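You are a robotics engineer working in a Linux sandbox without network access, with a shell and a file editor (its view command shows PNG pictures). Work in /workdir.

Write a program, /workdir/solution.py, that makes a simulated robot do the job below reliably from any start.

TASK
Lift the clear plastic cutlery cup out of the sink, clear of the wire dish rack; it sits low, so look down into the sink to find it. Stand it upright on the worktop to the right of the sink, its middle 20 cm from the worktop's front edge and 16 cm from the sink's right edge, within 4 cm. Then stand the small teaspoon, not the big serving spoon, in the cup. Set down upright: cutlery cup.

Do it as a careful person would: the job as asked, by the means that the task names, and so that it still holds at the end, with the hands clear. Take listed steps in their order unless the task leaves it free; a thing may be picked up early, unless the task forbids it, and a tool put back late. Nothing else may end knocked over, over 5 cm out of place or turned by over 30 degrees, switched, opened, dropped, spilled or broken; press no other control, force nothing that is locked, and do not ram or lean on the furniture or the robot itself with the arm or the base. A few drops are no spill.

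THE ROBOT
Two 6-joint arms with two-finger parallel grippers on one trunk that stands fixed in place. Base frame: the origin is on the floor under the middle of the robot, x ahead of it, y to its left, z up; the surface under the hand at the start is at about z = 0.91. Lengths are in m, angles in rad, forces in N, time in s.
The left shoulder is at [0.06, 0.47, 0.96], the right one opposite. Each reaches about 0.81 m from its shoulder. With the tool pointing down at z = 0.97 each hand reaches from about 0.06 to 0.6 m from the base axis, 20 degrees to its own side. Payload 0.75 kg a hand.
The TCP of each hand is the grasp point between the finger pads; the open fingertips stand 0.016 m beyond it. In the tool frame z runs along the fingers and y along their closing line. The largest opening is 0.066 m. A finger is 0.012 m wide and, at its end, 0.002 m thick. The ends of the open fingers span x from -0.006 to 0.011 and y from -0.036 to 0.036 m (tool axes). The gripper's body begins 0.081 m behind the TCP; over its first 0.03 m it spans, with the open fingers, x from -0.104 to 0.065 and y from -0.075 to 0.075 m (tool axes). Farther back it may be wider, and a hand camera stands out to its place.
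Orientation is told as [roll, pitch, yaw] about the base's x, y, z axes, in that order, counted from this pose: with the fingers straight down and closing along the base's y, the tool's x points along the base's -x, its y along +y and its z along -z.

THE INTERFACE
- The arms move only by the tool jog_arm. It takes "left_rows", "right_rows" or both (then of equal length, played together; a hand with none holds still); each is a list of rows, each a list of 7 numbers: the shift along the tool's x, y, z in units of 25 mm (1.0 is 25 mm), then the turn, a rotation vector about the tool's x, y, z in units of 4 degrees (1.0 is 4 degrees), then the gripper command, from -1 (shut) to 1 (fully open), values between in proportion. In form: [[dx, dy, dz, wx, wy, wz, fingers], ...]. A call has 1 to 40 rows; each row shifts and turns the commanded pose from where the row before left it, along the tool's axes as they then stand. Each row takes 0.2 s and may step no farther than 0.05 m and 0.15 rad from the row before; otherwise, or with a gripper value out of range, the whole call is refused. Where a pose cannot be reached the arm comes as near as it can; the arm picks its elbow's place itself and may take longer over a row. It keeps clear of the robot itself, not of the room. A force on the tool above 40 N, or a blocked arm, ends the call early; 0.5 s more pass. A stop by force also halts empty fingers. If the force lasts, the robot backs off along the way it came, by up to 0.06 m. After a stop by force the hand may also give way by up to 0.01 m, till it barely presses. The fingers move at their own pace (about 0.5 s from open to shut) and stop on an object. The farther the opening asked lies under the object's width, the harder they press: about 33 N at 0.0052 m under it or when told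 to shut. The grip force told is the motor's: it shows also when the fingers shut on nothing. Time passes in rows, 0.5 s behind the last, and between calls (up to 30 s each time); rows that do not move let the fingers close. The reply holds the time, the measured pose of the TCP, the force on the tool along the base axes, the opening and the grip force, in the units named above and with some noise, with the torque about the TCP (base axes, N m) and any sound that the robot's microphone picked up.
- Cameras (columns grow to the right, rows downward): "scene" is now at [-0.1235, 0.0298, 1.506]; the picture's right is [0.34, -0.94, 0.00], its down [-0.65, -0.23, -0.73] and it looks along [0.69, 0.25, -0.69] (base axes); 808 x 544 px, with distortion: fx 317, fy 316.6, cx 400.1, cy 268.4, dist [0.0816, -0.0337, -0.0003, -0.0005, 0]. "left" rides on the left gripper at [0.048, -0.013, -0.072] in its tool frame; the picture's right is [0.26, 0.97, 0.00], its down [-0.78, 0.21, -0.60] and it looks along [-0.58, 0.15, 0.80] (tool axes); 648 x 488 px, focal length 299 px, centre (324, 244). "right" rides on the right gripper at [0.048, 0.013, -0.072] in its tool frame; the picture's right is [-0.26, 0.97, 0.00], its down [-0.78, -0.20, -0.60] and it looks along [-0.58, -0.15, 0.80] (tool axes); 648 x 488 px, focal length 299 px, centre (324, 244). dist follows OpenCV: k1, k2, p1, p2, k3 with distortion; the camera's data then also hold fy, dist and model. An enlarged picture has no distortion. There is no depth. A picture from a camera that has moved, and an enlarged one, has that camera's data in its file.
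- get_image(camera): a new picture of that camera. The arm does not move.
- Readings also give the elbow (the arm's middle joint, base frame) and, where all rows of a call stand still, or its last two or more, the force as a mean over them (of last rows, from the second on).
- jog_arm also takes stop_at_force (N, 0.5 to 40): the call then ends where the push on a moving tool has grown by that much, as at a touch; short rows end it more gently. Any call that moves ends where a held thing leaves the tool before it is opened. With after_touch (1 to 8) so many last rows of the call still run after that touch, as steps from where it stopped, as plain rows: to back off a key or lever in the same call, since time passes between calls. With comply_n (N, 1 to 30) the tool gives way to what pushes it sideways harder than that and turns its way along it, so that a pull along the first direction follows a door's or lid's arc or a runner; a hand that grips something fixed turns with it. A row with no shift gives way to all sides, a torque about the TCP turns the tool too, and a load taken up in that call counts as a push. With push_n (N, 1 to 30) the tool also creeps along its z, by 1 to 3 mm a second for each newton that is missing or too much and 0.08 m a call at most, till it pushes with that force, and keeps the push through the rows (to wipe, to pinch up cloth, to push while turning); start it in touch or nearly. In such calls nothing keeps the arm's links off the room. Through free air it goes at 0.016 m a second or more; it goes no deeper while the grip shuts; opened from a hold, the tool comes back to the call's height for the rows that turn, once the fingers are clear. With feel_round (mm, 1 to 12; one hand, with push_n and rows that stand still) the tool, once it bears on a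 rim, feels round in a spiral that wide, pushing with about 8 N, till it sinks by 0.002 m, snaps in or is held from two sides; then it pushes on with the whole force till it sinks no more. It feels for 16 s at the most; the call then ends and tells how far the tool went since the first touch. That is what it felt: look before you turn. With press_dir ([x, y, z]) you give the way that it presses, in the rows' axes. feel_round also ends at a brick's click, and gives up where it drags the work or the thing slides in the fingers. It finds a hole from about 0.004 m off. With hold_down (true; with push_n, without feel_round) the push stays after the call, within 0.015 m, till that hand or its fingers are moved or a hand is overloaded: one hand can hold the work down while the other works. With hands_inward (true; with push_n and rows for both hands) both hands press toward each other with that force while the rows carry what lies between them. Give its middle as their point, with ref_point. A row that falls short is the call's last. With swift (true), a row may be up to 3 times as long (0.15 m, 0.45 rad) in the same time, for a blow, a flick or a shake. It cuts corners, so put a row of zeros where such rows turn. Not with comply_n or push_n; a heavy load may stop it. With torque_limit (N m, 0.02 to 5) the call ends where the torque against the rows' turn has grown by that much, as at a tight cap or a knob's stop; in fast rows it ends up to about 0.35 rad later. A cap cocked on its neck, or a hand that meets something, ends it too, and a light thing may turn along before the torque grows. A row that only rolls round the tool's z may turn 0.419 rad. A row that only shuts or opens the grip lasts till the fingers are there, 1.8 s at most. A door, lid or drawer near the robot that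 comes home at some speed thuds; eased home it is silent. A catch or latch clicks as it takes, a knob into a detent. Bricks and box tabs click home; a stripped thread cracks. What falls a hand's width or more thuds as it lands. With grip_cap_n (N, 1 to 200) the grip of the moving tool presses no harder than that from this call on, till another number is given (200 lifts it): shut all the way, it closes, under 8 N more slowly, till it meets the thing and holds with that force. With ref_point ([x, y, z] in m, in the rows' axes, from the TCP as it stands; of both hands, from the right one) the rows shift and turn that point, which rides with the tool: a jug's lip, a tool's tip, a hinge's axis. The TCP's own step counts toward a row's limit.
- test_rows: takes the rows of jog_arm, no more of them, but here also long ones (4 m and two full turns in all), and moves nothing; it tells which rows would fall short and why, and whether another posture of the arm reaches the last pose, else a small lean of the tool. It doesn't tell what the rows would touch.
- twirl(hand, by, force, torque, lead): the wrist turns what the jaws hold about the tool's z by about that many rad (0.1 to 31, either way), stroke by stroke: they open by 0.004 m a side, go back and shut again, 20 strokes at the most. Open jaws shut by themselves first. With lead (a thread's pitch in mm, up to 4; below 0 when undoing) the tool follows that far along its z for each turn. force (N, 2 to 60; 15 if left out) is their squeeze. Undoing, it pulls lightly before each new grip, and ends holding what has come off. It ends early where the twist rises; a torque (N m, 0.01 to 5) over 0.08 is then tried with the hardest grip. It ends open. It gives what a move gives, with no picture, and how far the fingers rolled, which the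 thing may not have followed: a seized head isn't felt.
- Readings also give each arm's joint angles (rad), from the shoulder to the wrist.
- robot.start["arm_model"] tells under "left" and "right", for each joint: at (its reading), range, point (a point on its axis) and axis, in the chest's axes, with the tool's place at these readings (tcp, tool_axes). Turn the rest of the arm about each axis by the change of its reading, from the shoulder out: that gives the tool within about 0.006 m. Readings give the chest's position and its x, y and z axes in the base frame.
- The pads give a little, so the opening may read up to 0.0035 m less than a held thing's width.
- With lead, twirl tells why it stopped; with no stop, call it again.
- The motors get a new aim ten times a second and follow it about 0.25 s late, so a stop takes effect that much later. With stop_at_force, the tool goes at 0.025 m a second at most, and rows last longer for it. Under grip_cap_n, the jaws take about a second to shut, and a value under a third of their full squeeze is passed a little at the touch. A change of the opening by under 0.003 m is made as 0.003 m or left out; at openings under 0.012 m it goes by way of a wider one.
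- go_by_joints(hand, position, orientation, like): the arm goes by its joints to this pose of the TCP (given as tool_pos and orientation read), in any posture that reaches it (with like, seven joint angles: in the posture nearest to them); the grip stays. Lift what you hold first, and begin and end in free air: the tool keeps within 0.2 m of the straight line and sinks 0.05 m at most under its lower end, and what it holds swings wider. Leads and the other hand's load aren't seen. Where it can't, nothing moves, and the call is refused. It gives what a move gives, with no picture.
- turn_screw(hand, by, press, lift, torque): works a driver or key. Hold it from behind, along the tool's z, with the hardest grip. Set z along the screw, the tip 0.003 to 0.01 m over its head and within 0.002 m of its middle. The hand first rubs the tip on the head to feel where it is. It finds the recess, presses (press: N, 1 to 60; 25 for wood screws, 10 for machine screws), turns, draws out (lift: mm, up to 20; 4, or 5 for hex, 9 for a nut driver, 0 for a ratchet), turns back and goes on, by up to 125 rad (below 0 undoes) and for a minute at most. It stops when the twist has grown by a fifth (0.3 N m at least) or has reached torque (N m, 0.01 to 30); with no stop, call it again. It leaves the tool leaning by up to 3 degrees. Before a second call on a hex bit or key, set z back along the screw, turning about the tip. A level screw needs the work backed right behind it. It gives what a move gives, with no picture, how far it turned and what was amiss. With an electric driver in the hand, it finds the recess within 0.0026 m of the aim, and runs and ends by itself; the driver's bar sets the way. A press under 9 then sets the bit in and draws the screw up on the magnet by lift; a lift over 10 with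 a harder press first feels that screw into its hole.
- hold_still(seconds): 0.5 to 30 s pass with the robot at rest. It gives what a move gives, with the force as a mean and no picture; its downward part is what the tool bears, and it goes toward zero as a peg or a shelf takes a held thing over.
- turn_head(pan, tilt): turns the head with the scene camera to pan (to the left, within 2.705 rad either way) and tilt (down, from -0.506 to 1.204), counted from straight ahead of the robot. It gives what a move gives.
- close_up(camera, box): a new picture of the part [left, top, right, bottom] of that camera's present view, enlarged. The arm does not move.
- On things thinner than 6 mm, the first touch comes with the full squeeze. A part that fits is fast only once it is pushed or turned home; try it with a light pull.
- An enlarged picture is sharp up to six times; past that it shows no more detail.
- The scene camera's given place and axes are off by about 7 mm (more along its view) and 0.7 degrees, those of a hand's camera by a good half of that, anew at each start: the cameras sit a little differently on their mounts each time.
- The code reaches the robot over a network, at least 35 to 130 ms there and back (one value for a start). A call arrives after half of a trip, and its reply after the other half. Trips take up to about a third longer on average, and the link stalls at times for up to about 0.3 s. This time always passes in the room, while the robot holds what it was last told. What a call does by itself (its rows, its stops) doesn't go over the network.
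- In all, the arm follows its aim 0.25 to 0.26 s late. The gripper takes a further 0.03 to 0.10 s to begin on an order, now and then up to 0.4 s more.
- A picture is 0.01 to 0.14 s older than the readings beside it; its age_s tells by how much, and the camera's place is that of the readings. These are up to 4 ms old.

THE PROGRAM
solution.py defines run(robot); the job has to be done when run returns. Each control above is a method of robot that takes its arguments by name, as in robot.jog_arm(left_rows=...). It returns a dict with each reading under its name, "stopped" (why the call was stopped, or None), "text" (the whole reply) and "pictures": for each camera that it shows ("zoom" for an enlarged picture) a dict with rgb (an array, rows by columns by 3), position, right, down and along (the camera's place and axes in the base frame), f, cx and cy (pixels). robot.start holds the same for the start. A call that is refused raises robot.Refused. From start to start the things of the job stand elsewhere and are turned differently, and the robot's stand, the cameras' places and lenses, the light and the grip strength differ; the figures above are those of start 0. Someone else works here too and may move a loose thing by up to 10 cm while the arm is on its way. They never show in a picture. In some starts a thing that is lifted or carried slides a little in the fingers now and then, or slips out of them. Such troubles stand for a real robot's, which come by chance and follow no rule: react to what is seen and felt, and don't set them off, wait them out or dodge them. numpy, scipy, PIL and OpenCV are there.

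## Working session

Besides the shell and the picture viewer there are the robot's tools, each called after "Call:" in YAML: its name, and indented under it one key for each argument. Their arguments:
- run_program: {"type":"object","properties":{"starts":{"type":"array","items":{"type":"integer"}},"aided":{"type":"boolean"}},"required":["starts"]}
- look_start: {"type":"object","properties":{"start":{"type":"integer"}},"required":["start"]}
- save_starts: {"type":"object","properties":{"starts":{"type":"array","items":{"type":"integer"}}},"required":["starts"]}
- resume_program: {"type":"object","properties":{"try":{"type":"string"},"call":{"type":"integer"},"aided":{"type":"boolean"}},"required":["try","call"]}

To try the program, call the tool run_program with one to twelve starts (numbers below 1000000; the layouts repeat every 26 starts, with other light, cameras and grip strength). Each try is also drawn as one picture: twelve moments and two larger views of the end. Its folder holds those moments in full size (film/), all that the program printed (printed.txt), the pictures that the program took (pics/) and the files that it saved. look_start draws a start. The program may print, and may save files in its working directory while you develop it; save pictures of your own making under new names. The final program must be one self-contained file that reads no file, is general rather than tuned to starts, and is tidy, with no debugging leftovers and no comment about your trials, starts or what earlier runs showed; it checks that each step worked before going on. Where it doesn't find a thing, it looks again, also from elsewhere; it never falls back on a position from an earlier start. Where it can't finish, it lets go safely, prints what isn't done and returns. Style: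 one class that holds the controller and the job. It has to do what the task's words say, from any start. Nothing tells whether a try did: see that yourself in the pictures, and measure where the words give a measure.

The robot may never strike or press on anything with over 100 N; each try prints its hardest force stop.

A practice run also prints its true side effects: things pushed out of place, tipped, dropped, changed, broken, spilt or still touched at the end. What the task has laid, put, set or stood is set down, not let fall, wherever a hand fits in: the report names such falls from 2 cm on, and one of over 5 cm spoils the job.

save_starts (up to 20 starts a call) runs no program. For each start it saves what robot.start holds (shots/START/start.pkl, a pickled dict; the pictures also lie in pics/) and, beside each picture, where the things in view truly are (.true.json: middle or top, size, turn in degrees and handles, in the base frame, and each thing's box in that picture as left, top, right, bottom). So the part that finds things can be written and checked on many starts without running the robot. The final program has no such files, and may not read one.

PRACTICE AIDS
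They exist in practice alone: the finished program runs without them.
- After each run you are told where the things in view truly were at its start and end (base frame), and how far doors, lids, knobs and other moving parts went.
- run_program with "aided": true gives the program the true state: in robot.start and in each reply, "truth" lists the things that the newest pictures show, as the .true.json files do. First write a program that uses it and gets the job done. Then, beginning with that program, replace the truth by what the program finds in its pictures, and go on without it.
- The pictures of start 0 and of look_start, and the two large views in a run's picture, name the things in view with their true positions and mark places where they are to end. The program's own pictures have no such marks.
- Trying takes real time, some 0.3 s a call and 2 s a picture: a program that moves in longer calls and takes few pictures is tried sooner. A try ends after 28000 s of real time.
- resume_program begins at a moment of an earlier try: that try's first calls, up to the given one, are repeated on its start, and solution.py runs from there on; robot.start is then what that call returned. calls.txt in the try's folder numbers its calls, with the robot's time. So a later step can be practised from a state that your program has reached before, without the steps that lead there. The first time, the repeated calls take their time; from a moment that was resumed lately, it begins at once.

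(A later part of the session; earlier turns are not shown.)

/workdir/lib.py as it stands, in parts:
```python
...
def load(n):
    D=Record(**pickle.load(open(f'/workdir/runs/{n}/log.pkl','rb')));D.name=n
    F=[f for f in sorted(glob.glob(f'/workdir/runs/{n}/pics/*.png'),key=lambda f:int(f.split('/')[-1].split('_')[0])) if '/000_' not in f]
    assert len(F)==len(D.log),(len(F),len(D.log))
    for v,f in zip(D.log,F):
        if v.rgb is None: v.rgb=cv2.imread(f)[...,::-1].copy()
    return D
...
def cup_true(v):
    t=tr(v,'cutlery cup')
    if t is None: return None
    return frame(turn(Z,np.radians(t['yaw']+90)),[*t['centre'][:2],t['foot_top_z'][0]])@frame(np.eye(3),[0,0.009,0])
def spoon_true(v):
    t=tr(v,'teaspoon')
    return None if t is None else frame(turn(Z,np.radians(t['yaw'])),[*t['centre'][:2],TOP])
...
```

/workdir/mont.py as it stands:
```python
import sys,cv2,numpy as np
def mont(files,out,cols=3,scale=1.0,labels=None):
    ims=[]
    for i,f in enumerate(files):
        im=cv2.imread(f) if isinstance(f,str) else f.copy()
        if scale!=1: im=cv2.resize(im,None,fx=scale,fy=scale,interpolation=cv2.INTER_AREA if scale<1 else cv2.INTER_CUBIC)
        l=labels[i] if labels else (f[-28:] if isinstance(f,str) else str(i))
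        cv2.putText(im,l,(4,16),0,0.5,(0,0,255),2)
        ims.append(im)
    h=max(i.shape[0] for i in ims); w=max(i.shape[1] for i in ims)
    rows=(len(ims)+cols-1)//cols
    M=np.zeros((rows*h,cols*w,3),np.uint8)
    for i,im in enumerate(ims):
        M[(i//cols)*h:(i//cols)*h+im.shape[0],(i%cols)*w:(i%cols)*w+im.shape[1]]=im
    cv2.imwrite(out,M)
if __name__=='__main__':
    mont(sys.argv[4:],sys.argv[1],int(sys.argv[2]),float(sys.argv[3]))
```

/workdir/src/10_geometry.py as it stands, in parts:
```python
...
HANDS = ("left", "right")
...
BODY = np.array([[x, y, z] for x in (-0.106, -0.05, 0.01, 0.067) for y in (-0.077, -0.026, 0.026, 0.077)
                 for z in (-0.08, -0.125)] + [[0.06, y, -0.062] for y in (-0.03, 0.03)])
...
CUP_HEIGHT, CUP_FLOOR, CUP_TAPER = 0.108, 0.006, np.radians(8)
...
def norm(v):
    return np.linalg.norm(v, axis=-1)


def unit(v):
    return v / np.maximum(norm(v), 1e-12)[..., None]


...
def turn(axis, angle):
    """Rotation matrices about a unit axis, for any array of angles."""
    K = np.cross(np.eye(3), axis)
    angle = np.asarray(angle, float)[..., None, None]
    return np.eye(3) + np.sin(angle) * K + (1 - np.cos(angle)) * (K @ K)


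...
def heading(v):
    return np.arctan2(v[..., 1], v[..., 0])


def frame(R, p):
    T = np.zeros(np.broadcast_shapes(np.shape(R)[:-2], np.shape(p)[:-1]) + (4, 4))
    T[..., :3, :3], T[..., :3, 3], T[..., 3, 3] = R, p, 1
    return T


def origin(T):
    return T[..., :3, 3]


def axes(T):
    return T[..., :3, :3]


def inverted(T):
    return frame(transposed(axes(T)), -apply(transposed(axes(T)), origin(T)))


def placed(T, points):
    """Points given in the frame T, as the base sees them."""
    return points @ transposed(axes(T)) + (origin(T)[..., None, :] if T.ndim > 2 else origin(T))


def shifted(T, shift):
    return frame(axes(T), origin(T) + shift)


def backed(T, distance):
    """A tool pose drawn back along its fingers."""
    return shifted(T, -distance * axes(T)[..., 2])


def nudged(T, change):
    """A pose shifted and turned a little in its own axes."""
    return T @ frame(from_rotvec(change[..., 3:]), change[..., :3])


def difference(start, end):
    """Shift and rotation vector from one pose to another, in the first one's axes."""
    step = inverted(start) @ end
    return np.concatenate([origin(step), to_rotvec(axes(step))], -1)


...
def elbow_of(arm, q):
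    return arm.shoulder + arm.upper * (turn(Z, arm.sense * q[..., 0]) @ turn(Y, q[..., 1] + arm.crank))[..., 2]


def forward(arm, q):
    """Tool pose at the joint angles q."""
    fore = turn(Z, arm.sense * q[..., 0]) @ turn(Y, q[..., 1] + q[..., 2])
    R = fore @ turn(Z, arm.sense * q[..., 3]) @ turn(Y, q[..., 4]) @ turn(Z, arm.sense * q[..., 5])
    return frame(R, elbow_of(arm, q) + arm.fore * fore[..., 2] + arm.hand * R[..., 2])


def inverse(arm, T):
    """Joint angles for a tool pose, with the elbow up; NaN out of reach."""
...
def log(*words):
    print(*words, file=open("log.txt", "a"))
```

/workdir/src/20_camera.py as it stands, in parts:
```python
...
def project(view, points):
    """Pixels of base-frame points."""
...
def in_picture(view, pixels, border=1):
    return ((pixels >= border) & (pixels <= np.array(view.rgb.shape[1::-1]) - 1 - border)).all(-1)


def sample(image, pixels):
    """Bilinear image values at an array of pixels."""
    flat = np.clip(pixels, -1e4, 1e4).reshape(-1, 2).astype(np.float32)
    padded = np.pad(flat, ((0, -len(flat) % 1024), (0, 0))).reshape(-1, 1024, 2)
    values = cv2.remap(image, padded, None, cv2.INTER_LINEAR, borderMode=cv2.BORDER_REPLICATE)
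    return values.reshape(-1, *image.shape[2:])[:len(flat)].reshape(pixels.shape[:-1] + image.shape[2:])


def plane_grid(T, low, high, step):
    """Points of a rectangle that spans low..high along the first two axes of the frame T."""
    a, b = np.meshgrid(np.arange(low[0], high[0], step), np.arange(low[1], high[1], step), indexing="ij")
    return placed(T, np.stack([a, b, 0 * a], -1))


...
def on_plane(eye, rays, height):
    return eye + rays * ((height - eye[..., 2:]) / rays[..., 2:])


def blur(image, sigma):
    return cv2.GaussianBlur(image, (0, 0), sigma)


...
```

```bash
cd /workdir; for s in 1 10; do echo == $s; grep -v "^scene\|^matches\|^edges" runs/008_start$s/log.txt | cut -c1-150 | sed 's/  */ /g' | grep -v "cup hover\|cup left\|cup shut\|spoon hover"; done | head -120
```

```text
== 1
left [ 0.6 -0.2 -0.5 1.1 -2.9 0.8] [ 1.6 -4.9 -6.4] [0. 0. 0.]
right [-1.1 -0.2 0.2 0.4 0.1 -1.3] [1. 5.3 0.4] [-0.4 -0.1 -0.3]
goal [ 0.4549 -0.092 0.91 ] sink [0.3742 0.0687 0.91 ] -0.49
SPOON right 0.4 False [ 0. -0.47 -0.88] [-0.036 0.008 0.014] [ 0.463 -0.282 0.91 ]
 mv True [-1.7 0.3 -4.8] [10.3, 8.7, -4.6]
 mv True [-1.2 1.4 9.7] [4.8, 4.2, 12.5]
 spoon shut t83 open 0.0000 (array([0., 0., 0.]), 108.0, 'tilt', 0, 0, [0.91, 0.924])
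 spoon up t85 open 0.0000 (array([ -2., 2., -28.]), 108.0, 'tilt', 0, 0, [0.91, 0.924])
LOST
[{'name': 'cutlery cup', 'centre': [0.468, 0.162, 0.709], 'size': [0.115, 0.097, 0.108], 'yaw': -95.0, 'tilt': 0, 'foot_top_z': [0.655, 0.764]}, {'nam
SPOON right 0.4 False [ 0. -0.47 -0.88] [-0.036 0.008 0.014] [ 0.463 -0.282 0.91 ]
 mv True [ 2.2 -1.6 10.2] [5.0, 3.3, 15.2]
 spoon shut t110 open 0.0000 (array([4., 2., 0.]), 111.0, 'tilt', 18, 0, [0.906, 0.929])
 mv True [ 0.3 -0.6 -4.6] [1.5, 0.4, -7.1]
 spoon up t112 open 0.0000 (array([ 6., 1., -23.]), 111.0, 'tilt', 18, 1, [0.906, 0.929])
LOST
[{'name': 'cutlery cup', 'centre': [0.468, 0.162, 0.709], 'size': [0.115, 0.097, 0.108], 'yaw': -95.0, 'tilt': 0, 'foot_top_z': [0.655, 0.764]}, {'nam
SPOON right 0.44 False [-0.26 -0.45 -0.85] [-0.039 0.008 0.016] [ 0.463 -0.282 0.91 ]
 mv True [ 0.3 1. 10.2] [3.2, 6.8, 16.7]
 spoon shut t135 open 0.0000 (array([6., 3., 0.]), 114.0, 'tilt', 18, 0, [0.906, 0.929])
 spoon up t137 open 0.0000 (array([ 6., 2., -27.]), 114.0, 'tilt', 18, 1, [0.906, 0.929])
LOST
[{'name': 'cutlery cup', 'centre': [0.468, 0.162, 0.709], 'size': [0.115, 0.097, 0.108], 'yaw': -95.0, 'tilt': 0, 'foot_top_z': [0.655, 0.764]}, {'nam
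CUP left 0.95 0 [-0.14 -0.14 -0.98] [ 0.346 -0.001 0.91 ]
 mv True [-2.4 3.6 -6.6] [6.5, -3.1, -9.7]
 mv True [-1.9 -2.4 2.8] [-16.1, 9.3, -9.1]
 cup up t165 open 0.0013 (array([5., 4., 1.]), -95.0, 'tilt', 1, 1, [0.943, 1.053])
 cup over t169 open 0.0013 (array([ 4., 15., 4.]), -30.0, 'tilt', 1, 1, [0.947, 1.057])
 mv True [-0.4 -1.8 2.5] [2.7, -8.6, 11.6]
 cup down t174 open 0.0013 (array([ 4., 15., -0.]), -30.0, 'tilt', 0, 1, [0.911, 1.019])
CUP right 0.93 0 [ 0.41 -0.13 -0.9 ] [ 0.455 -0.092 0.91 ]
 mv True [-2.6 2.7 -2.5] [0.5, -1.0, -7.8]
 cup up t204 open 0.0010 (array([-2., 5., 2.]), -29.0, 'tilt', 0, 1, [0.938, 1.047])
 cup over t207 open 0.0010 (array([-1., 4., -1.]), -60.0, 'tilt', 1, 0, [0.938, 1.049])
 mv True [0.2 1.4 1.6] [-2.0, -3.0, 3.7]
 cup down t212 open 0.0010 (array([-1., 3., -0.]), -60.0, 'tilt', 2, 1, [0.91, 1.022])
 mv True [-0. 2.8 -5.6] [1.5, 1.5, -7.5]
== 10
left [ 1.2 0. 0. -3.4 -0.4 -0.1] [-2.5 3. -0.9] [0.2 0. 0.3]
right [-0.7 -0.1 -0.3 2.5 0.4 -0.3] [-0.9 0.6 -1. ] [-0.1 0. 0.1]
goal [0.5508 0.1147 0.91 ] sink [0.4714 0.2749 0.91 ] -0.17
SPOON right 0.6 False [ 0.26 0. -0.97] [-0.041 0. 0.018] [ 0.44 -0.105 0.91 ]
 mv True [ 0. -2.1 4.6] [4.5, 3.4, 17.9]
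 spoon shut t84 open 0.0075 (array([ 1., -2., 0.]), 15.0, 'tilt', 1, 0, [0.91, 0.925])
 mv True [-1.5 -1.8 -7.8] [-0.3, -0.2, -8.6]
 spoon up t86 open 0.0075 (array([ 1., -3., 2.]), 15.0, 'tilt', 1, 1, [0.935, 0.952])
travel right [-0.006 -0.006 -0.006 -0.004 -0.004 -0. 0.002] -0.002
LOST
[{'name': 'cutlery cup', 'centre': [0.568, 0.362, 0.709], 'size': [0.115, 0.097, 0.108], 'yaw': -95.0, 'tilt': 0, 'foot_top_z': [0.655, 0.764]}, {'nam
SPOON right 0.6 False [ 0.26 0. -0.97] [-0.041 0. 0.018] [ 0.44 -0.105 0.91 ]
MOVED
SPOON right 0.6 False [ 0.26 0. -0.97] [-0.041 0. 0.018] [ 0.44 -0.045 0.91 ]
 mv True [2.4 0.1 4.9] [-1.1, 0.7, 13.7]
 spoon shut t117 open 0.0070 (array([ 1., -2., 1.]), 16.0, 'tilt', 13, 0, [0.907, 0.929])
 spoon up t119 open 0.0070 (array([ 1., -3., 2.]), 16.0, 'tilt', 13, 0, [0.938, 0.96])
travel right [-0.002 -0.004 -0.004 -0.004 -0.006 -0.002 -0.002] -0.006
LOST
[{'name': 'cutlery cup', 'centre': [0.568, 0.362, 0.709], 'size': [0.115, 0.097, 0.108], 'yaw': -95.0, 'tilt': 0, 'foot_top_z': [0.655, 0.764]}, {'nam
CUP left 0.59 0 [ 0. -0.14 -0.99] [0.441 0.085 0.91 ]
 mv True [-3.7 -1.9 -4.8] [13.0, -0.5, -9.6]
 mv True [0.3 3.8 5.1] [-29.2, 0.4, -12.0]
 cup up t143 open 0.0010 (array([ 2., -5., -4.]), -95.0, 'tilt', 2, 0, [0.942, 1.054])
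 cup over t148 open 0.0010 (array([ 4., -4., -1.]), -61.0, 'tilt', 2, 0, [0.937, 1.05])
 mv True [-0.6 0.1 3.3] [16.0, -15.7, 7.5]
 cup down t153 open 0.0010 (array([ 4., -4., -1.]), -61.0, 'tilt', 2, 1, [0.909, 1.024])
CUP left 0.95 -90 [-0.13 -0.41 -0.9 ] [0.551 0.115 0.91 ]
 cup up t182 open 0.0013 (array([-3., -3., 3.]), -61.0, 'tilt', 2, 0, [0.938, 1.05])
 cup over t187 open 0.0013 (array([ 0., -5., -5.]), 0.0, 'tilt', 3, 1, [0.931, 1.046])
 mv True [-0.7 0.5 3.8] [20.8, -13.5, 6.4]
 cup down t192 open 0.0013 (array([-1., -5., -0.]), 0.0, 'tilt', 4, 1, [0.909, 1.026])
SPOON right 0.6 False [ 0.26 0. -0.97] [-0.041 0. 0.018] [ 0.44 -0.045 0.91 ]
 mv True [-0.6 0.2 4.4] [-2.9, -2.6, 8.0]
 spoon shut t216 open 0.0075 (array([ 1., -1., 1.]), 16.0, 'tilt', 0, 0, [0.91, 0.925])
 spoon up t219 open 0.0075 (array([ 1., -1., -14.]), 17.0, 'tilt', 18, 0, [0.909, 0.966])
travel right [-0.002 -0.004 -0.004 -0.002 -0.002 -0.002 -0.002] -0.002
LOST
[{'name': 'cutlery cup', 'centre': [0.56, 0.105, 0.964], 'size': [0.115, 0.097, 0.108], 'yaw': -1.0, 'tilt': 0, 'foot_top_z': [0.91, 1.018]}, {'name':
SPOON right 0.6 False [ 0.26 0. -0.97] [-0.041 0. 0.018] [ 0.44 -0.045 0.91 ]
 mv True [ 2. -0.3 4. ] [2.1, 0.4, 11.0]
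 spoon shut t238 open 0.0070 (array([ 1., -1., 1.]), 17.0, 'tilt', 4, 0, [0.909, 0.926])
 spoon up t241 open 0.0070 (array([ 2., -2., 2.]), 17.0, 'tilt', 4, 1, [0.94, 0.958])
travel right [0.004 0.002 0.002 0.004 0.003 0.003 0.004] -0.002
LOST
[{'name': 'cutlery cup', 'centre': [0.56, 0.105, 0.964], 'size': [0.115, 0.097, 0.108], 'yaw': -1.0, 'tilt': 0, 'foot_top_z': [0.91, 1.018]}, {'name':
SPOON right 0.6 False [ 0.26 0. -0.97] [-0.041 0. 0.018] [ 0.44 -0.045 0.91 ]
 mv True [0.2 0.9 4.3] [1.7, 1.3, 14.5]
 spoon shut t261 open 0.0070 (array([-1., 0., 0.]), 19.0, 'tilt', 10, 0, [0.907, 0.927])
 spoon up t264 open 0.0070 (array([-0., -0., 2.]), 18.0, 'tilt', 10, 0, [0.943, 0.963])
travel right [-0.006 -0.008 -0.008 -0.008 -0.008 -0.006 -0.006] -0.008
LOST
[{'name': 'cutlery cup', 'centre': [0.56, 0.105, 0.964], 'size': [0.115, 0.097, 0.108], 'yaw': -1.0, 'tilt': 0, 'foot_top_z': [0.91, 1.018]}, {'name':
SPOON right 0.6 False [ 0.5 0. -0.87] [-0.045 0. 0.018] [ 0.44 -0.075 0.91 ]
 mv True [ 0.6 -1.1 4.1] [-1.6, 2.4, 15.8]
 spoon shut t283 open 0.0070 (array([ 0., -1., 0.]), 23.0, 'tilt', 12, 0, [0.907, 0.927])
 spoon up t286 open 0.0070 (array([ 0., -1., 1.]), 23.0, 'tilt', 12, 1, [0.939, 0.961])
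travel right [-0.002 -0.002 -0.002 -0.004 -0.004 -0.002 0.001] 0.001
 spoon over t293 open 0.0070 (array([ 0., -3., 2.]), -28.0, 'tilt', 12, 0, [0.942, 0.963])
 mv True [0.4 1.3 0.1] [10.2, 22.7, 2.6]
 spoon down t298 open 0.0070 (array([ 0., -3., 1.]), -27.0, 'tilt', 13, 0, [0.907, 0.928])
 spoon left t304 open 0.0660 (array([1., 2., 0.]), -27.0, 'tilt', 18, 0, [0.906, 0.929])
SPOON left 0.6 True [ 0.71 0. -0.71] [-0.049 0. 0.017] [0.549 0.106 0.986]
 mv True [ 1.6 -2.7 4.4] [-2.4, 0.0, 8.8]
 spoon shut t323 open 0.0000 (array([-1., -9., 0.]), -24.0, 'tilt', 18, 0, [0.906, 0.929])
 mv True [ -0.8 -0.6 -12.7] [-1.2, 2.5, -9.6]
 spoon up t325 open 0.0000 (array([ 3., -13., -12.]), -24.0, 'tilt', 18, 3, [0.906, 0.929])
LOST
[{'name': 'cutlery cup', 'centre': [0.56, 0.105, 0.964], 'size': [0.115, 0.097, 0.108], 'yaw': -1.0, 'tilt': 0, 'foot_top_z': [0.91, 1.018]}, {'name':
```

```bash
cd /workdir && for s in 2 5 6 9 18 23; do echo == $s; grep -v "^scene\|^matches\|^edges\|^left\|^right\|^goal\|^\[{" runs/008_start$s/log.txt | cut -c1-150 | sed "s/  */ /g;s/array(//;s/'tilt',/T/;s/\.,/,/g;s/[()]//g" | grep -v "hover\|cup left\|cup shut\|cup down\|mv True"; done
```

```text
== 2
SPOON right 0.6 False [ 0.5 0. -0.87] [-0.051 0. 0.015] [ 0.514 -0.323 0.91 ]
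 spoon shut t88 open 0.0075 [-1, -2, 0.], -28.0, T 1, 0, [0.91, 0.925]
 spoon up t90 open 0.0075 [ -2, -1, -11.], -28.0, T 15, 1, [0.906, 0.956]
 spoon over t104 open 0.0075 [ -1, -2, -13.], 61.0, T 14, 1, [0.922, 0.97]
 spoon down t108 open 0.0075 [-2, -0, -9.], 60.0, T 8, 1, [0.907, 0.94]
 spoon left t114 open 0.0660 [-0, 1, 0.], 60.0, T 5, 0, [0.909, 0.925]
CUP left 0.4 0 [ 0.14 -0.14 -0.98] [0.361 0.046 0.91 ]
 cup up t141 open 0.0013 [ 2, -4, -0.], -95.0, T 1, 0, [0.942, 1.052]
 cup over t144 open 0.0013 [-1, -3, 0.], -120.0, T 1, 0, [0.94, 1.051]
CUP right 0.91 -90 [-0.12 0.53 -0.84] [ 0.503 -0.133 0.91 ]
 cup up t175 open 0.0013 [-3, 2, 2.], -121.0, T 3, 1, [0.938, 1.052]
 cup over t181 open 0.0013 [ 2, -3, -0.], 130.0, T 3, 1, [0.943, 1.057]
SPOON right 0.6 True [ 0.71 0. -0.71] [-0.049 0. 0.017] [ 0.507 -0.131 0.986]
MOVED
SPOON right 0.6 True [ 0.71 0. -0.71] [-0.049 0. 0.017] [ 0.507 -0.131 0.986]
 spoon shut t220 open 0.0073 [0, 0, 0.], 62.0, T 13, 0, [0.907, 0.928]
 spoon up t223 open 0.0073 [0, 0, 1.], 62.0, T 14, 1, [0.938, 0.961]
 spoon over t231 open 0.0073 [-3, -1, -2.], 9.0, T 99, 98, [1.047, 1.187]
 spoon down t238 open 0.0073 [-2, -1, -2.], 6.0, T 99, 98, [0.914, 1.055]
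 spoon left t243 open 0.0660 [-26, 1, -12.], -3.0, T 123, 98, [0.911, 1.036]
== 5
CUP left 0.48 0 [-0.28 -0.13 -0.95] [0.449 0.011 0.91 ]
 cup up t89 open 0.0013 [5, 1, 2.], -94.0, T 1, 0, [0.943, 1.053]
 cup over t94 open 0.0013 [ 4, 8, -0.], -9.0, T 1, 0, [0.938, 1.048]
SPOON left 0.6 True [ 0.71 0. -0.71] [-0.049 0. 0.017] [0.45 0.015 0.986]
 spoon shut t124 open 0.0075 [0, 0, 0.], -39.0, T 4, 0, [0.909, 0.926]
 spoon up t127 open 0.0075 [1, 1, 2.], -38.0, T 4, 1, [0.939, 0.956]
 spoon over t136 open 0.0075 [1, 4, 0.], -13.0, T 98, 98, [1.05, 1.191]
 spoon down t142 open 0.0075 [ 0, 2, -1.], -8.0, T 98, 98, [0.913, 1.054]
 spoon left t148 open 0.0660 [-22, 5, -7.], -16.0, T 115, 98, [0.911, 1.044]
== 6
SPOON right 0.6 False [ 0. 0. -1.] [-0.036 0. 0.016] [ 0.433 -0.376 0.91 ]
MOVED
SPOON right 0.6 False [-0.26 0. -0.97] [-0.032 0. 0.016] [ 0.463 -0.376 0.91 ]
 spoon shut t105 open 0.0016 [4, 4, 5.], 135.0, T 87, 0, [0.9, 0.945]
 spoon up t108 open 0.0016 [5, 3, 6.], 135.0, T 86, 1, [0.929, 0.977]
 spoon over t112 open 0.0016 [ 2, -4, 4.], 80.0, T 88, 1, [0.935, 0.982]
 spoon down t117 open 0.0016 [ 3, -3, 4.], 81.0, T 88, 1, [0.9, 0.941]
 spoon left t122 open 0.0659 [10, -1, 0.], 73.0, T 13, 0, [0.907, 0.928]
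CUP left 0.36 0 [ 0.14 -0.14 -0.98] [ 0.312 -0.006 0.91 ]
 cup up t152 open 0.0012 [ 2, -2, -4.], -95.0, T 2, 1, [0.939, 1.051]
 cup over t155 open 0.0012 [ 0, -1, 1.], -121.0, T 2, 0, [0.938, 1.051]
CUP right 0.98 -90 [-0.13 0.28 -0.95] [ 0.452 -0.186 0.91 ]
 cup up t187 open 0.0012 [-7, 6, -4.], -121.0, T 4, 1, [0.927, 1.044]
 cup over t195 open 0.0012 [-0, 1, -3.], 90.0, T 3, 0, [0.937, 1.052]
SPOON right 0.6 True [ 0.71 0. -0.71] [-0.049 0. 0.017] [ 0.455 -0.185 0.986]
 spoon shut t224 open 0.0070 [-1, 1, 0.], 71.0, T 4, 0, [0.909, 0.925]
 spoon up t227 open 0.0070 [ -2, 0, -12.], 71.0, T 18, 1, [0.905, 0.964]
STOPPED stopped in row 5 right hand: the held thing left the tool; the commanded pose is now the measured one
LOST
SPOON right 0.6 True [ 0.71 0. -0.71] [-0.049 0. 0.017] [ 0.455 -0.185 0.986]
 spoon shut t252 open 0.0070 [0, 0, 0.], 72.0, T 15, 0, [0.906, 0.928]
 spoon up t255 open 0.0070 [ 1, -0, 1.], 72.0, T 15, 1, [0.937, 0.961]
STOPPED stopped in row 6 right hand: the held thing left the tool; the commanded pose is now the measured one
LOST
SPOON right 0.6 True [ 0.71 0. -0.71] [-0.049 0. 0.017] [ 0.455 -0.185 0.986]
 spoon shut t278 open 0.0070 [0, 0, 0.], 103.0, T 16, 0, [0.906, 0.929]
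 spoon up t281 open 0.0070 [-0, -0, 2.], 103.0, T 18, 2, [0.936, 0.96]
 spoon over t288 open 0.0070 [-6, 5, 4.], -22.0, T 98, 98, [1.054, 1.195]
 spoon down t295 open 0.0070 [-7, 7, 4.], -26.0, T 99, 98, [0.915, 1.055]
 spoon left t300 open 0.0659 [ -4, 14, -17.], -33.0, T 132, 98, [0.911, 1.025]
== 9
SPOON right 0.6 False [-0.5 0. -0.87] [-0.029 0. 0.015] [ 0.42 -0.145 0.91 ]
 spoon shut t82 open 0.0065 [-5, -2, 1.], -69.0, T 4, 0, [0.91, 0.926]
 spoon up t84 open 0.0065 [-5, -2, 2.], -69.0, T 3, 1, [0.94, 0.956]
 spoon over t87 open 0.0065 [-7, -2, 0.], -61.0, T 4, 0, [0.948, 0.965]
 spoon down t92 open 0.0065 [-7, -2, 1.], -61.0, T 3, 0, [0.909, 0.925]
 spoon left t97 open 0.0660 [-0, -0, 0.], -61.0, T 5, 0, [0.909, 0.925]
CUP left 0.47 0 [-0.28 -0.13 -0.95] [0.5 0.075 0.91 ]
 cup up t122 open 0.0012 [-1, -9, 7.], -96.0, T 1, 0, [0.952, 1.064]
 cup over t127 open 0.0012 [ -1, -16, -1.], 0.0, T 1, 0, [0.936, 1.047]
SPOON left 0.6 True [ 0.71 0. -0.71] [-0.049 0. 0.017] [0.5 0.057 0.986]
 spoon shut t155 open 0.0068 [-3, -2, 0.], -61.0, T 2, 0, [0.91, 0.925]
 spoon up t157 open 0.0068 [-3, -2, 2.], -62.0, T 2, 2, [0.928, 0.947]
travel left [-0.005 -0.006 0.013 0.02 0.026 0.029 0.031] 0.011
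 spoon over t166 open 0.0068 [-3, -8, 6.], -81.0, T 98, 99, [1.061, 1.202]
 spoon down t173 open 0.0068 [-2, -9, 6.], -78.0, T 98, 98, [0.915, 1.056]
 spoon left t178 open 0.0660 [-7, 22, -8.], -72.0, T 115, 98, [0.91, 1.045]
== 18
SPOON right 0.42 False [-0.5 0. -0.87] [-0.004 0. 0.015] [ 0.468 -0.178 0.91 ]
 spoon shut t83 open 0.0062 [0, 0, 0.], -171.0, T 0, 0, [0.91, 0.925]
 spoon up t86 open 0.0062 [0, 0, 1.], -171.0, T 1, 1, [0.939, 0.954]
 spoon over t90 open 0.0062 [ 1, 3, -1.], 120.0, T 1, 1, [0.95, 0.965]
 spoon down t95 open 0.0062 [1, 2, 0.], 120.0, T 1, 0, [0.91, 0.925]
 spoon left t100 open 0.0658 [-0, -2, 0.], 120.0, T 0, 0, [0.91, 0.924]
CUP left 0.34 0 [ 0.14 -0.14 -0.98] [0.44 0.072 0.91 ]
 cup up t128 open 0.0014 [ 4, -1, 2.], -94.0, T 1, 1, [0.945, 1.056]
 cup over t133 open 0.0014 [ 6, -1, -1.], -90.0, T 1, 0, [0.94, 1.05]
CUP left 0.83 -90 [-0.09 -0.74 -0.66] [0.55 0.011 0.91 ]
 cup up t163 open 0.0014 [1, 0, 2.], -89.0, T 3, 2, [0.933, 1.047]
 cup over t167 open 0.0014 [ 2, 0, -1.], -30.0, T 2, 1, [0.945, 1.058]
travel left [0.023 0.022 0.026 0.029 0.034 0.038 0.042] 0.014
SPOON right 0.42 True [ 0.5 0. -0.87] [-0.051 0. 0.015] [0.551 0.011 0.986]
 spoon shut t198 open 0.0078 [0, 1, 0.], 120.0, T 1, 0, [0.91, 0.925]
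 spoon up t200 open 0.0078 [2, 1, 2.], 121.0, T 0, 1, [0.942, 0.957]
 spoon over t207 open 0.0078 [2, 0, 0.], 32.0, T 99, 98, [1.052, 1.192]
 spoon down t214 open 0.0076 [ 2, 0, -1.], 32.0, T 99, 98, [0.915, 1.055]
 spoon left t220 open 0.0660 [ -2, 4, -25.], 18.0, T 141, 98, [0.911, 1.01]
== 23
SPOON right 0.42 False [-0.71 0. -0.71] [-0.031 0. 0.017] [ 0.432 -0.147 0.91 ]
MOVED
SPOON right 0.42 False [-0.5 0. -0.87] [-0.01 0. 0.018] [ 0.432 -0.147 0.91 ]
 spoon shut t92 open 0.0059 [ 1, -3, 0.], -150.0, T 6, 0, [0.908, 0.926]
 spoon up t95 open 0.0059 [ 2, -3, 1.], -151.0, T 6, 2, [0.933, 0.952]
STOPPED stopped in row 8 right hand: the held thing left the tool; the commanded pose is now the measured one
LOST
SPOON right 0.42 False [-0.5 0. -0.87] [-0.029 0. 0.015] [ 0.432 -0.147 0.91 ]
 spoon shut t124 open 0.0071 [0, 0, 0.], -172.0, T 16, 0, [0.906, 0.929]
 spoon up t126 open 0.0071 [ 1, -1, 2.], -172.0, T 16, 1, [0.936, 0.958]
 spoon over t131 open 0.0071 [ 3, 7, -1.], 122.0, T 16, 0, [0.941, 0.963]
 spoon down t136 open 0.0071 [ 3, 8, -0.], 122.0, T 16, 0, [0.909, 0.932]
 spoon left t142 open 0.0654 [-0, -2, 0.], 122.0, T 5, 0, [0.909, 0.925]
CUP left 0.71 0 [ 0.14 -0.14 -0.98] [0.433 0.043 0.91 ]
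 cup up t162 open 0.0012 [ 4, -2, -6.], -94.0, T 1, 1, [0.934, 1.043]
 cup over t166 open 0.0012 [ 6, -2, -0.], -90.0, T 1, 0, [0.938, 1.049]
travel right [-0.001 -0.003 -0.003 -0.002 -0.001 0.002 0.006] 0.003
CUP left 0.81 -90 [-0.09 -0.74 -0.66] [0.543 0.013 0.91 ]
 cup up t204 open 0.0012 [ 8, -1, -2.], -89.0, T 3, 1, [0.929, 1.044]
 cup over t208 open 0.0012 [11, -1, 0.], -40.0, T 3, 1, [0.942, 1.058]
travel left [0.023 0.023 0.027 0.03 0.035 0.038 0.042] 0.015
SPOON right 0.42 True [ 0.5 0. -0.87] [-0.051 0. 0.015] [0.551 0.005 0.986]
 spoon shut t235 open 0.0012 [7, 5, 3.], 116.0, T 77, 0, [0.9, 0.941]
 spoon up t238 open 0.0012 [9, 5, 3.], 113.0, T 83, 2, [0.918, 0.957]
travel right [-0.003 -0.006 0.016 0.023 0.025 0.028 0.03 ] 0.014
 spoon over t245 open 0.0012 [ 7, 1, -4.], 126.0, T 98, 98, [1.048, 1.189]
 spoon down t252 open 0.0012 [ 7, -0, -4.], 131.0, T 99, 98, [0.913, 1.054]
 spoon left t258 open 0.0660 [ 18, -15, -8.], 138.0, T 117, 98, [0.911, 1.043]
```

```bash
cd /workdir
cat > src/30_shapes.py <<'EOF'


# ------------------------------------------------- finding things by edges

def rounded(corners, radii):
    """Outline of a counter-clockwise polygon with rounded corners."""
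    corners, points = np.array(corners), []
    for before, corner, after, radius in zip(np.roll(corners, 1, 0), corners, np.roll(corners, -1, 0), radii):
        a, b = unit(corner - before), unit(after - corner)
        bend = np.arccos(a @ b)
        middle = corner + radius / np.cos(bend / 2) * unit(b - a)
        angles = heading(a) - np.pi / 2 + np.linspace(0, bend, 9)
        points += list(middle + radius * np.stack([np.cos(angles), np.sin(angles)], -1))
    return np.array(points + points[:1])


def outline(*lines):
    """Edge points, directions and weights from (polyline, height or heights, spacing, weight)."""
    points, ways, weights = [], [], []
    for line, height, spacing, weight in lines:
        line = np.column_stack([line, np.broadcast_to(height, len(line))])
        length = np.r_[0, np.cumsum(norm(np.diff(line, axis=0)))]
        marks = np.linspace(0, length[-1], round(length[-1] / spacing) + 1)
        ends = np.stack([np.interp(marks, length, values) for values in line.T], -1)
        points += list((ends[1:] + ends[:-1]) / 2)
        ways += list(unit(np.diff(ends, axis=0)))
        weights += [weight] * (len(ends) - 1)
    return Record(points=np.array(points), ways=np.array(ways), weights=np.array(weights))


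def oval(middle, radii):
    angles = np.linspace(0, 2 * np.pi, 41)
    return middle + np.stack([np.cos(angles), np.sin(angles)], -1) * radii


def cup_shape():
    """Both edges of the rim, the hook, and the holes in the floor."""
    lines = []
    for inset in (0.0, 0.0029):
        far, near, side, cut = 0.047 - inset, 0.0545 - inset, 0.0487 - inset, 0.0737 - 1.41 * inset
        rim = rounded([(far, -side), (far, side), (-near, side), (-near, near - cut), (side - cut, -side)],
                      np.array([0.013, 0.013, 0.013, 0.028, 0.028]) - inset)
        lines.append((rim, CUP_HEIGHT, 0.004, 1.0))
    hook = [(0.0165, -0.05), (0.0165, -0.067), (-0.0165, -0.067), (-0.0165, -0.05)]
    lines.append((hook, CUP_HEIGHT, 0.0033, 1.5))
    for row, column in itertools.product(range(6), range(7)):
        if row + column > 1:
            lines.append((oval([0.0099 * (row - 2.5), 0.00795 * (column - 3)], 0.0022), CUP_FLOOR, 0.0035, 0.4))
    shape = outline(*lines)
    shape.level, shape.middle = CUP_HEIGHT, CUP_HEIGHT / 2 * Z
    return shape


def spoon_shape():
    """Handle and bowl; a handle that goes on past a teaspoon's length counts against a match."""
    x = np.array([-0.069, -0.0675, -0.064, -0.055, -0.04, -0.015, 0.005, 0.016, 0.022])
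    y = np.array([0.0, 0.0029, 0.0042, 0.0043, 0.0038, 0.0028, 0.0021, 0.0019, 0.0022])
    z = np.array([0.004, 0.0035, 0.003, 0.003, 0.0045, 0.0085, 0.012, 0.013, 0.0115])
    lines = [(oval([0.046, 0], [0.0235, 0.0143]), 0.0095, 0.002, 1.0)]
    for side in (-1, 1):
        lines.append((np.stack([x, side * y], -1), z, 0.002, 1.0))
        lines.append(([(-0.1, side * 0.005), (-0.076, side * 0.005)], 0.004, 0.002, -0.5))
    shape = outline(*lines)
    shape.level, shape.middle = 0.008, 0.007 * Z
    return shape


def edge_field(colour):
    """Edge strength 0..1 as a vector at twice the angle of the edge's direction."""
    level = blur(np.log(colour.astype(np.float32) + 40), 0.9)
    across, down = (cv2.Sobel(level, -1, *order, scale=1 / 8) for order in ((1, 0), (0, 1)))
    field = np.stack([(down ** 2 - across ** 2).mean(-1), -2 * (across * down).mean(-1)], -1)
    strength = np.sqrt(norm(field))[..., None]
    return field / (strength * (strength + 0.015) + 1e-9)


def doubled(ways):
    ways = unit(ways)
    return np.stack([ways[..., 0] ** 2 - ways[..., 1] ** 2, 2 * ways[..., 0] * ways[..., 1]], -1)


def unhidden(view, pixels):
    return in_picture(view, pixels) & (sample(view.hidden, pixels) == 0)


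def search(view, shape, base, low, high, keep=3):
    """Likely upright poses of a shape with its foot on a rectangle of the frame `base`."""
    step, reach = 0.0015, 70
    plane = shifted(base, shape.level * Z)
    grid = plane_grid(plane, np.array(low) - reach * step, np.array(high) + reach * step, step / 2)
    pixels = project(view, grid)
    field = edge_field(sample(view.rgb, pixels)) * cv2.erode(unhidden(view, pixels).astype(np.uint8), None)[..., None]
    field = blur(field, 2.0)[::2, ::2].copy()
    near = np.abs(shape.points[:, 2] - shape.level) < 0.02
    middle = frame(axes(base), grid.mean((0, 1)) - shape.level * Z)
    eye, found = origin(view.pose), []
    for R in turn(Z, np.radians(np.arange(0, 360, 4))):
        points = on_plane(eye, placed(middle, shape.points[near] @ R.T) - eye, plane[2, 3])
        cells = np.rint(placed(inverted(middle), points)[:, :2] / step).astype(int) + reach
        template = np.zeros((2 * reach + 1, 2 * reach + 1, 2), np.float32)
        values = doubled((shape.ways[near] @ R.T)[:, 1::-1]) * shape.weights[near, None]
        np.add.at(template, tuple(np.clip(cells, 0, 2 * reach).T), values)
        score = cv2.matchTemplate(field, template, cv2.TM_CCORR)
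        i, j = np.unravel_index(score.argmax(), score.shape)
        found.append((score[i, j], base @ frame(R, [low[0] + i * step, low[1] + j * step, 0])))
    scores = np.array([score for score, _ in found])
    peaks = np.where(scores == ndimage.maximum_filter1d(scores, 5, mode="wrap"), scores, -np.inf)
    return [found[k][1] for k in np.argsort(-peaks)[:keep]]


def edge_maps(view, point):
    """A view's edge field at 0.5 mm a pixel around a point: sharp, soft and very soft."""
    scale = min(norm(point - origin(view.pose)) / view.f[0] / 0.0005, 1.5)
    image = cv2.resize(view.rgb, None, fx=scale, fy=scale,
                       interpolation=cv2.INTER_AREA if scale < 1 else cv2.INTER_CUBIC)
    clear = cv2.erode(cv2.resize(1 - view.hidden, image.shape[1::-1]), None, borderValue=0)[..., None]
    field = np.concatenate([edge_field(image) * clear, clear], -1).astype(np.float32)
    return Record(view=view, scale=scale, levels=[field, blur(field, 2.0), blur(field, 5.0)])


def edge_support(maps, shape, poses, level):
    """For each pose, the weight of its edges that the views bear out, and of those they can see."""
    points, ahead = placed(poses, shape.points), placed(poses, shape.points + 0.001 * shape.ways)
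    support = visible = 0
    for m in maps:
        pixels = project(m.view, points)
        values = sample(m.levels[level], (pixels + 0.5) * m.scale - 0.5)
        support = support + (values[..., :2] * doubled(project(m.view, ahead) - pixels)).sum(-1) @ shape.weights
        visible = visible + values[..., 2] @ np.maximum(shape.weights, 0)
    total = np.maximum(shape.weights, 0).sum()
    return support / total, visible / total


def fit(views, shape, guesses, spread, pivot=None):
    """The pose near one of the guesses whose edges the views bear out best.

    `spread` is how far it may be off along and about its own axes, taken about `pivot`.
    """
    maps = [edge_maps(view, placed(guesses[0], shape.level * Z)) for view in views]
    hinge = frame(np.eye(3), shape.middle if pivot is None else pivot)
    random, results = np.random.default_rng(0), []
    for guess in guesses:
        mean, scatter = np.zeros(6), np.eye(6)
        for level in (2, 2, 2, 1, 1, 1, 1, 0, 0, 0, 0):
            tries = random.multivariate_normal(mean, scatter, 300)
            support, visible = edge_support(maps, shape, nudged(guess @ hinge, tries * spread) @ inverted(hinge), level)
            merit = support - 0.1 * visible - 0.003 * (tries ** 2).sum(1)
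            best = tries[np.argsort(-merit)[:24]]
            scatter = 0.3 * scatter + 0.7 * (best - mean).T @ (best - mean) / len(best)
            mean = best.mean(0)
        pose = nudged(guess @ hinge, mean * spread) @ inverted(hinge)
        support, visible = (value[0] for value in edge_support(maps, shape, pose[None], 0))
        results.append(Record(pose=pose, support=support, visible=visible, quality=support / (visible + 0.03)))
    return max(results, key=lambda result: result.support - 0.1 * result.visible)


def arm_outlines(arm, q, opening):
    """Groups of points whose hulls cover the two fingers, the gripper's body and the links."""
    tool = forward(arm, q)
    finger = np.array([[0.0037 + i * x, opening / 2 + y, z] for x, out, z in (
        (0.007, 0.004, 0.018), (0.014, 0.024, -0.025), (0.024, 0.046, -0.045)) for i in (-1, 1) for y in (-0.001, out)])
    cube = np.array(list(itertools.product((-0.04, 0.04), repeat=3)))
    joints = [origin(backed(tool, 0.12)), origin(backed(tool, arm.hand)), elbow_of(arm, q), arm.shoulder]
    links = [np.concatenate([a + cube, b + cube]) for a, b in zip(joints, joints[1:])]
    return [placed(tool, finger), placed(tool, finger * [1, -1, 1]), placed(tool, BODY), *links]


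def covered(view, groups):
    """Mask of the pixels that the hulls of the groups of points cover."""
    mask = np.zeros(view.rgb.shape[:2], np.uint8)
    for points in groups:
        pixels = np.clip(project(view, points), -3e4, 3e4).astype(np.int32)
        cv2.fillConvexPoly(mask, cv2.convexHull(pixels), 1)
    return mask
EOF
cat >> lib.py <<'EOF'
def hide(D,v):
    if getattr(v,'hidden',None) is not None: return v
    G=[]
    for h in HANDS:
        if v.camera in (h,'scene'):
            q=v.q+D.errors[h][:6] if v.camera==h else inverse(D.arms[h],v.tools[h])
            g=arm_outlines(D.arms[h],q,v.opening[h]);G+=g[:2] if v.camera==h else g
    v.hidden=covered(v,G);return v
def draw(v,shape,T,im=None,col=(0,0,255)):
    if im is None:
        im=v.rgb[...,::-1].copy()
        c,_=cv2.findContours(v.hidden,cv2.RETR_LIST,cv2.CHAIN_APPROX_SIMPLE);cv2.drawContours(im,c,-1,(0,255,255),1)
    if T is not None:
        for p in project(v,placed(T,shape.points[shape.weights>0])):
            if abs(p).max()<3000: cv2.circle(im,(int(p[0]*8),int(p[1]*8)),6,col,-1,cv2.LINE_AA,3)
    return im
CUP,SP=cup_shape(),spoon_shape()
RUNS=sorted(f.split('/')[-2] for f in glob.glob('/workdir/runs/*/log.pkl') if f.split('/')[-2]>='007')
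EOF
cat > t6.py <<'EOF'
from lib import *
D=load('007_start8');ims=[];lab=[];r=np.radians
for i,sh in ((11,CUP),(13,CUP),(19,CUP),(24,CUP),(25,CUP),(50,CUP),(25,SP),(39,SP),(46,SP)):
    v=hide(D,D.log[i]);T=v.expect if i in(19,46) else (cup_true(v) if sh is CUP else spoon_true(v));t=time.time()
    f=fit([v],sh,[T],np.array([.005,.005,.004,r(2),r(2),r(4)]))
    print(i,'%.2f %.2f %.2f'%(f.support,f.visible,f.quality),difference(T,f.pose)*[1e3,1e3,1e3,57,57,57],round(time.time()-t,2))
    ims.append(draw(v,sh,f.pose))
mont(ims,'v/a.png',3,0.85)
EOF
python3 t6.py
```

```text
11 0.69 0.97 0.69 [ 6.801 -3.028  3.581  0.419 -0.354  0.322] 0.31
13 0.61 0.81 0.73 [ 7.3   -1.807  4.198  0.727 -0.088  0.535] 0.23
19 0.21 0.36 0.53 [ 7.483 -2.185  3.79  -0.704 -0.615 -0.262] 0.26
24 0.40 0.74 0.52 [-2.646  4.587  4.311  0.915  0.419 -0.354] 0.22
25 0.54 1.00 0.52 [-1.213  2.013  0.683  0.89   0.4   -0.42 ] 0.32
50 0.55 1.00 0.53 [ 0.199  2.301 -0.66   1.092 -0.078  0.067] 0.23
25 0.67 1.00 0.65 [-3.778 -1.584 -0.56   0.312 -0.296 -0.162] 0.23
39 0.34 0.57 0.56 [-5.45   2.105 -2.639  0.922 -0.32   1.423] 0.15
46 0.65 0.86 0.73 [ 7.038  1.607  3.782  2.639 -7.85   6.272] 0.13
```

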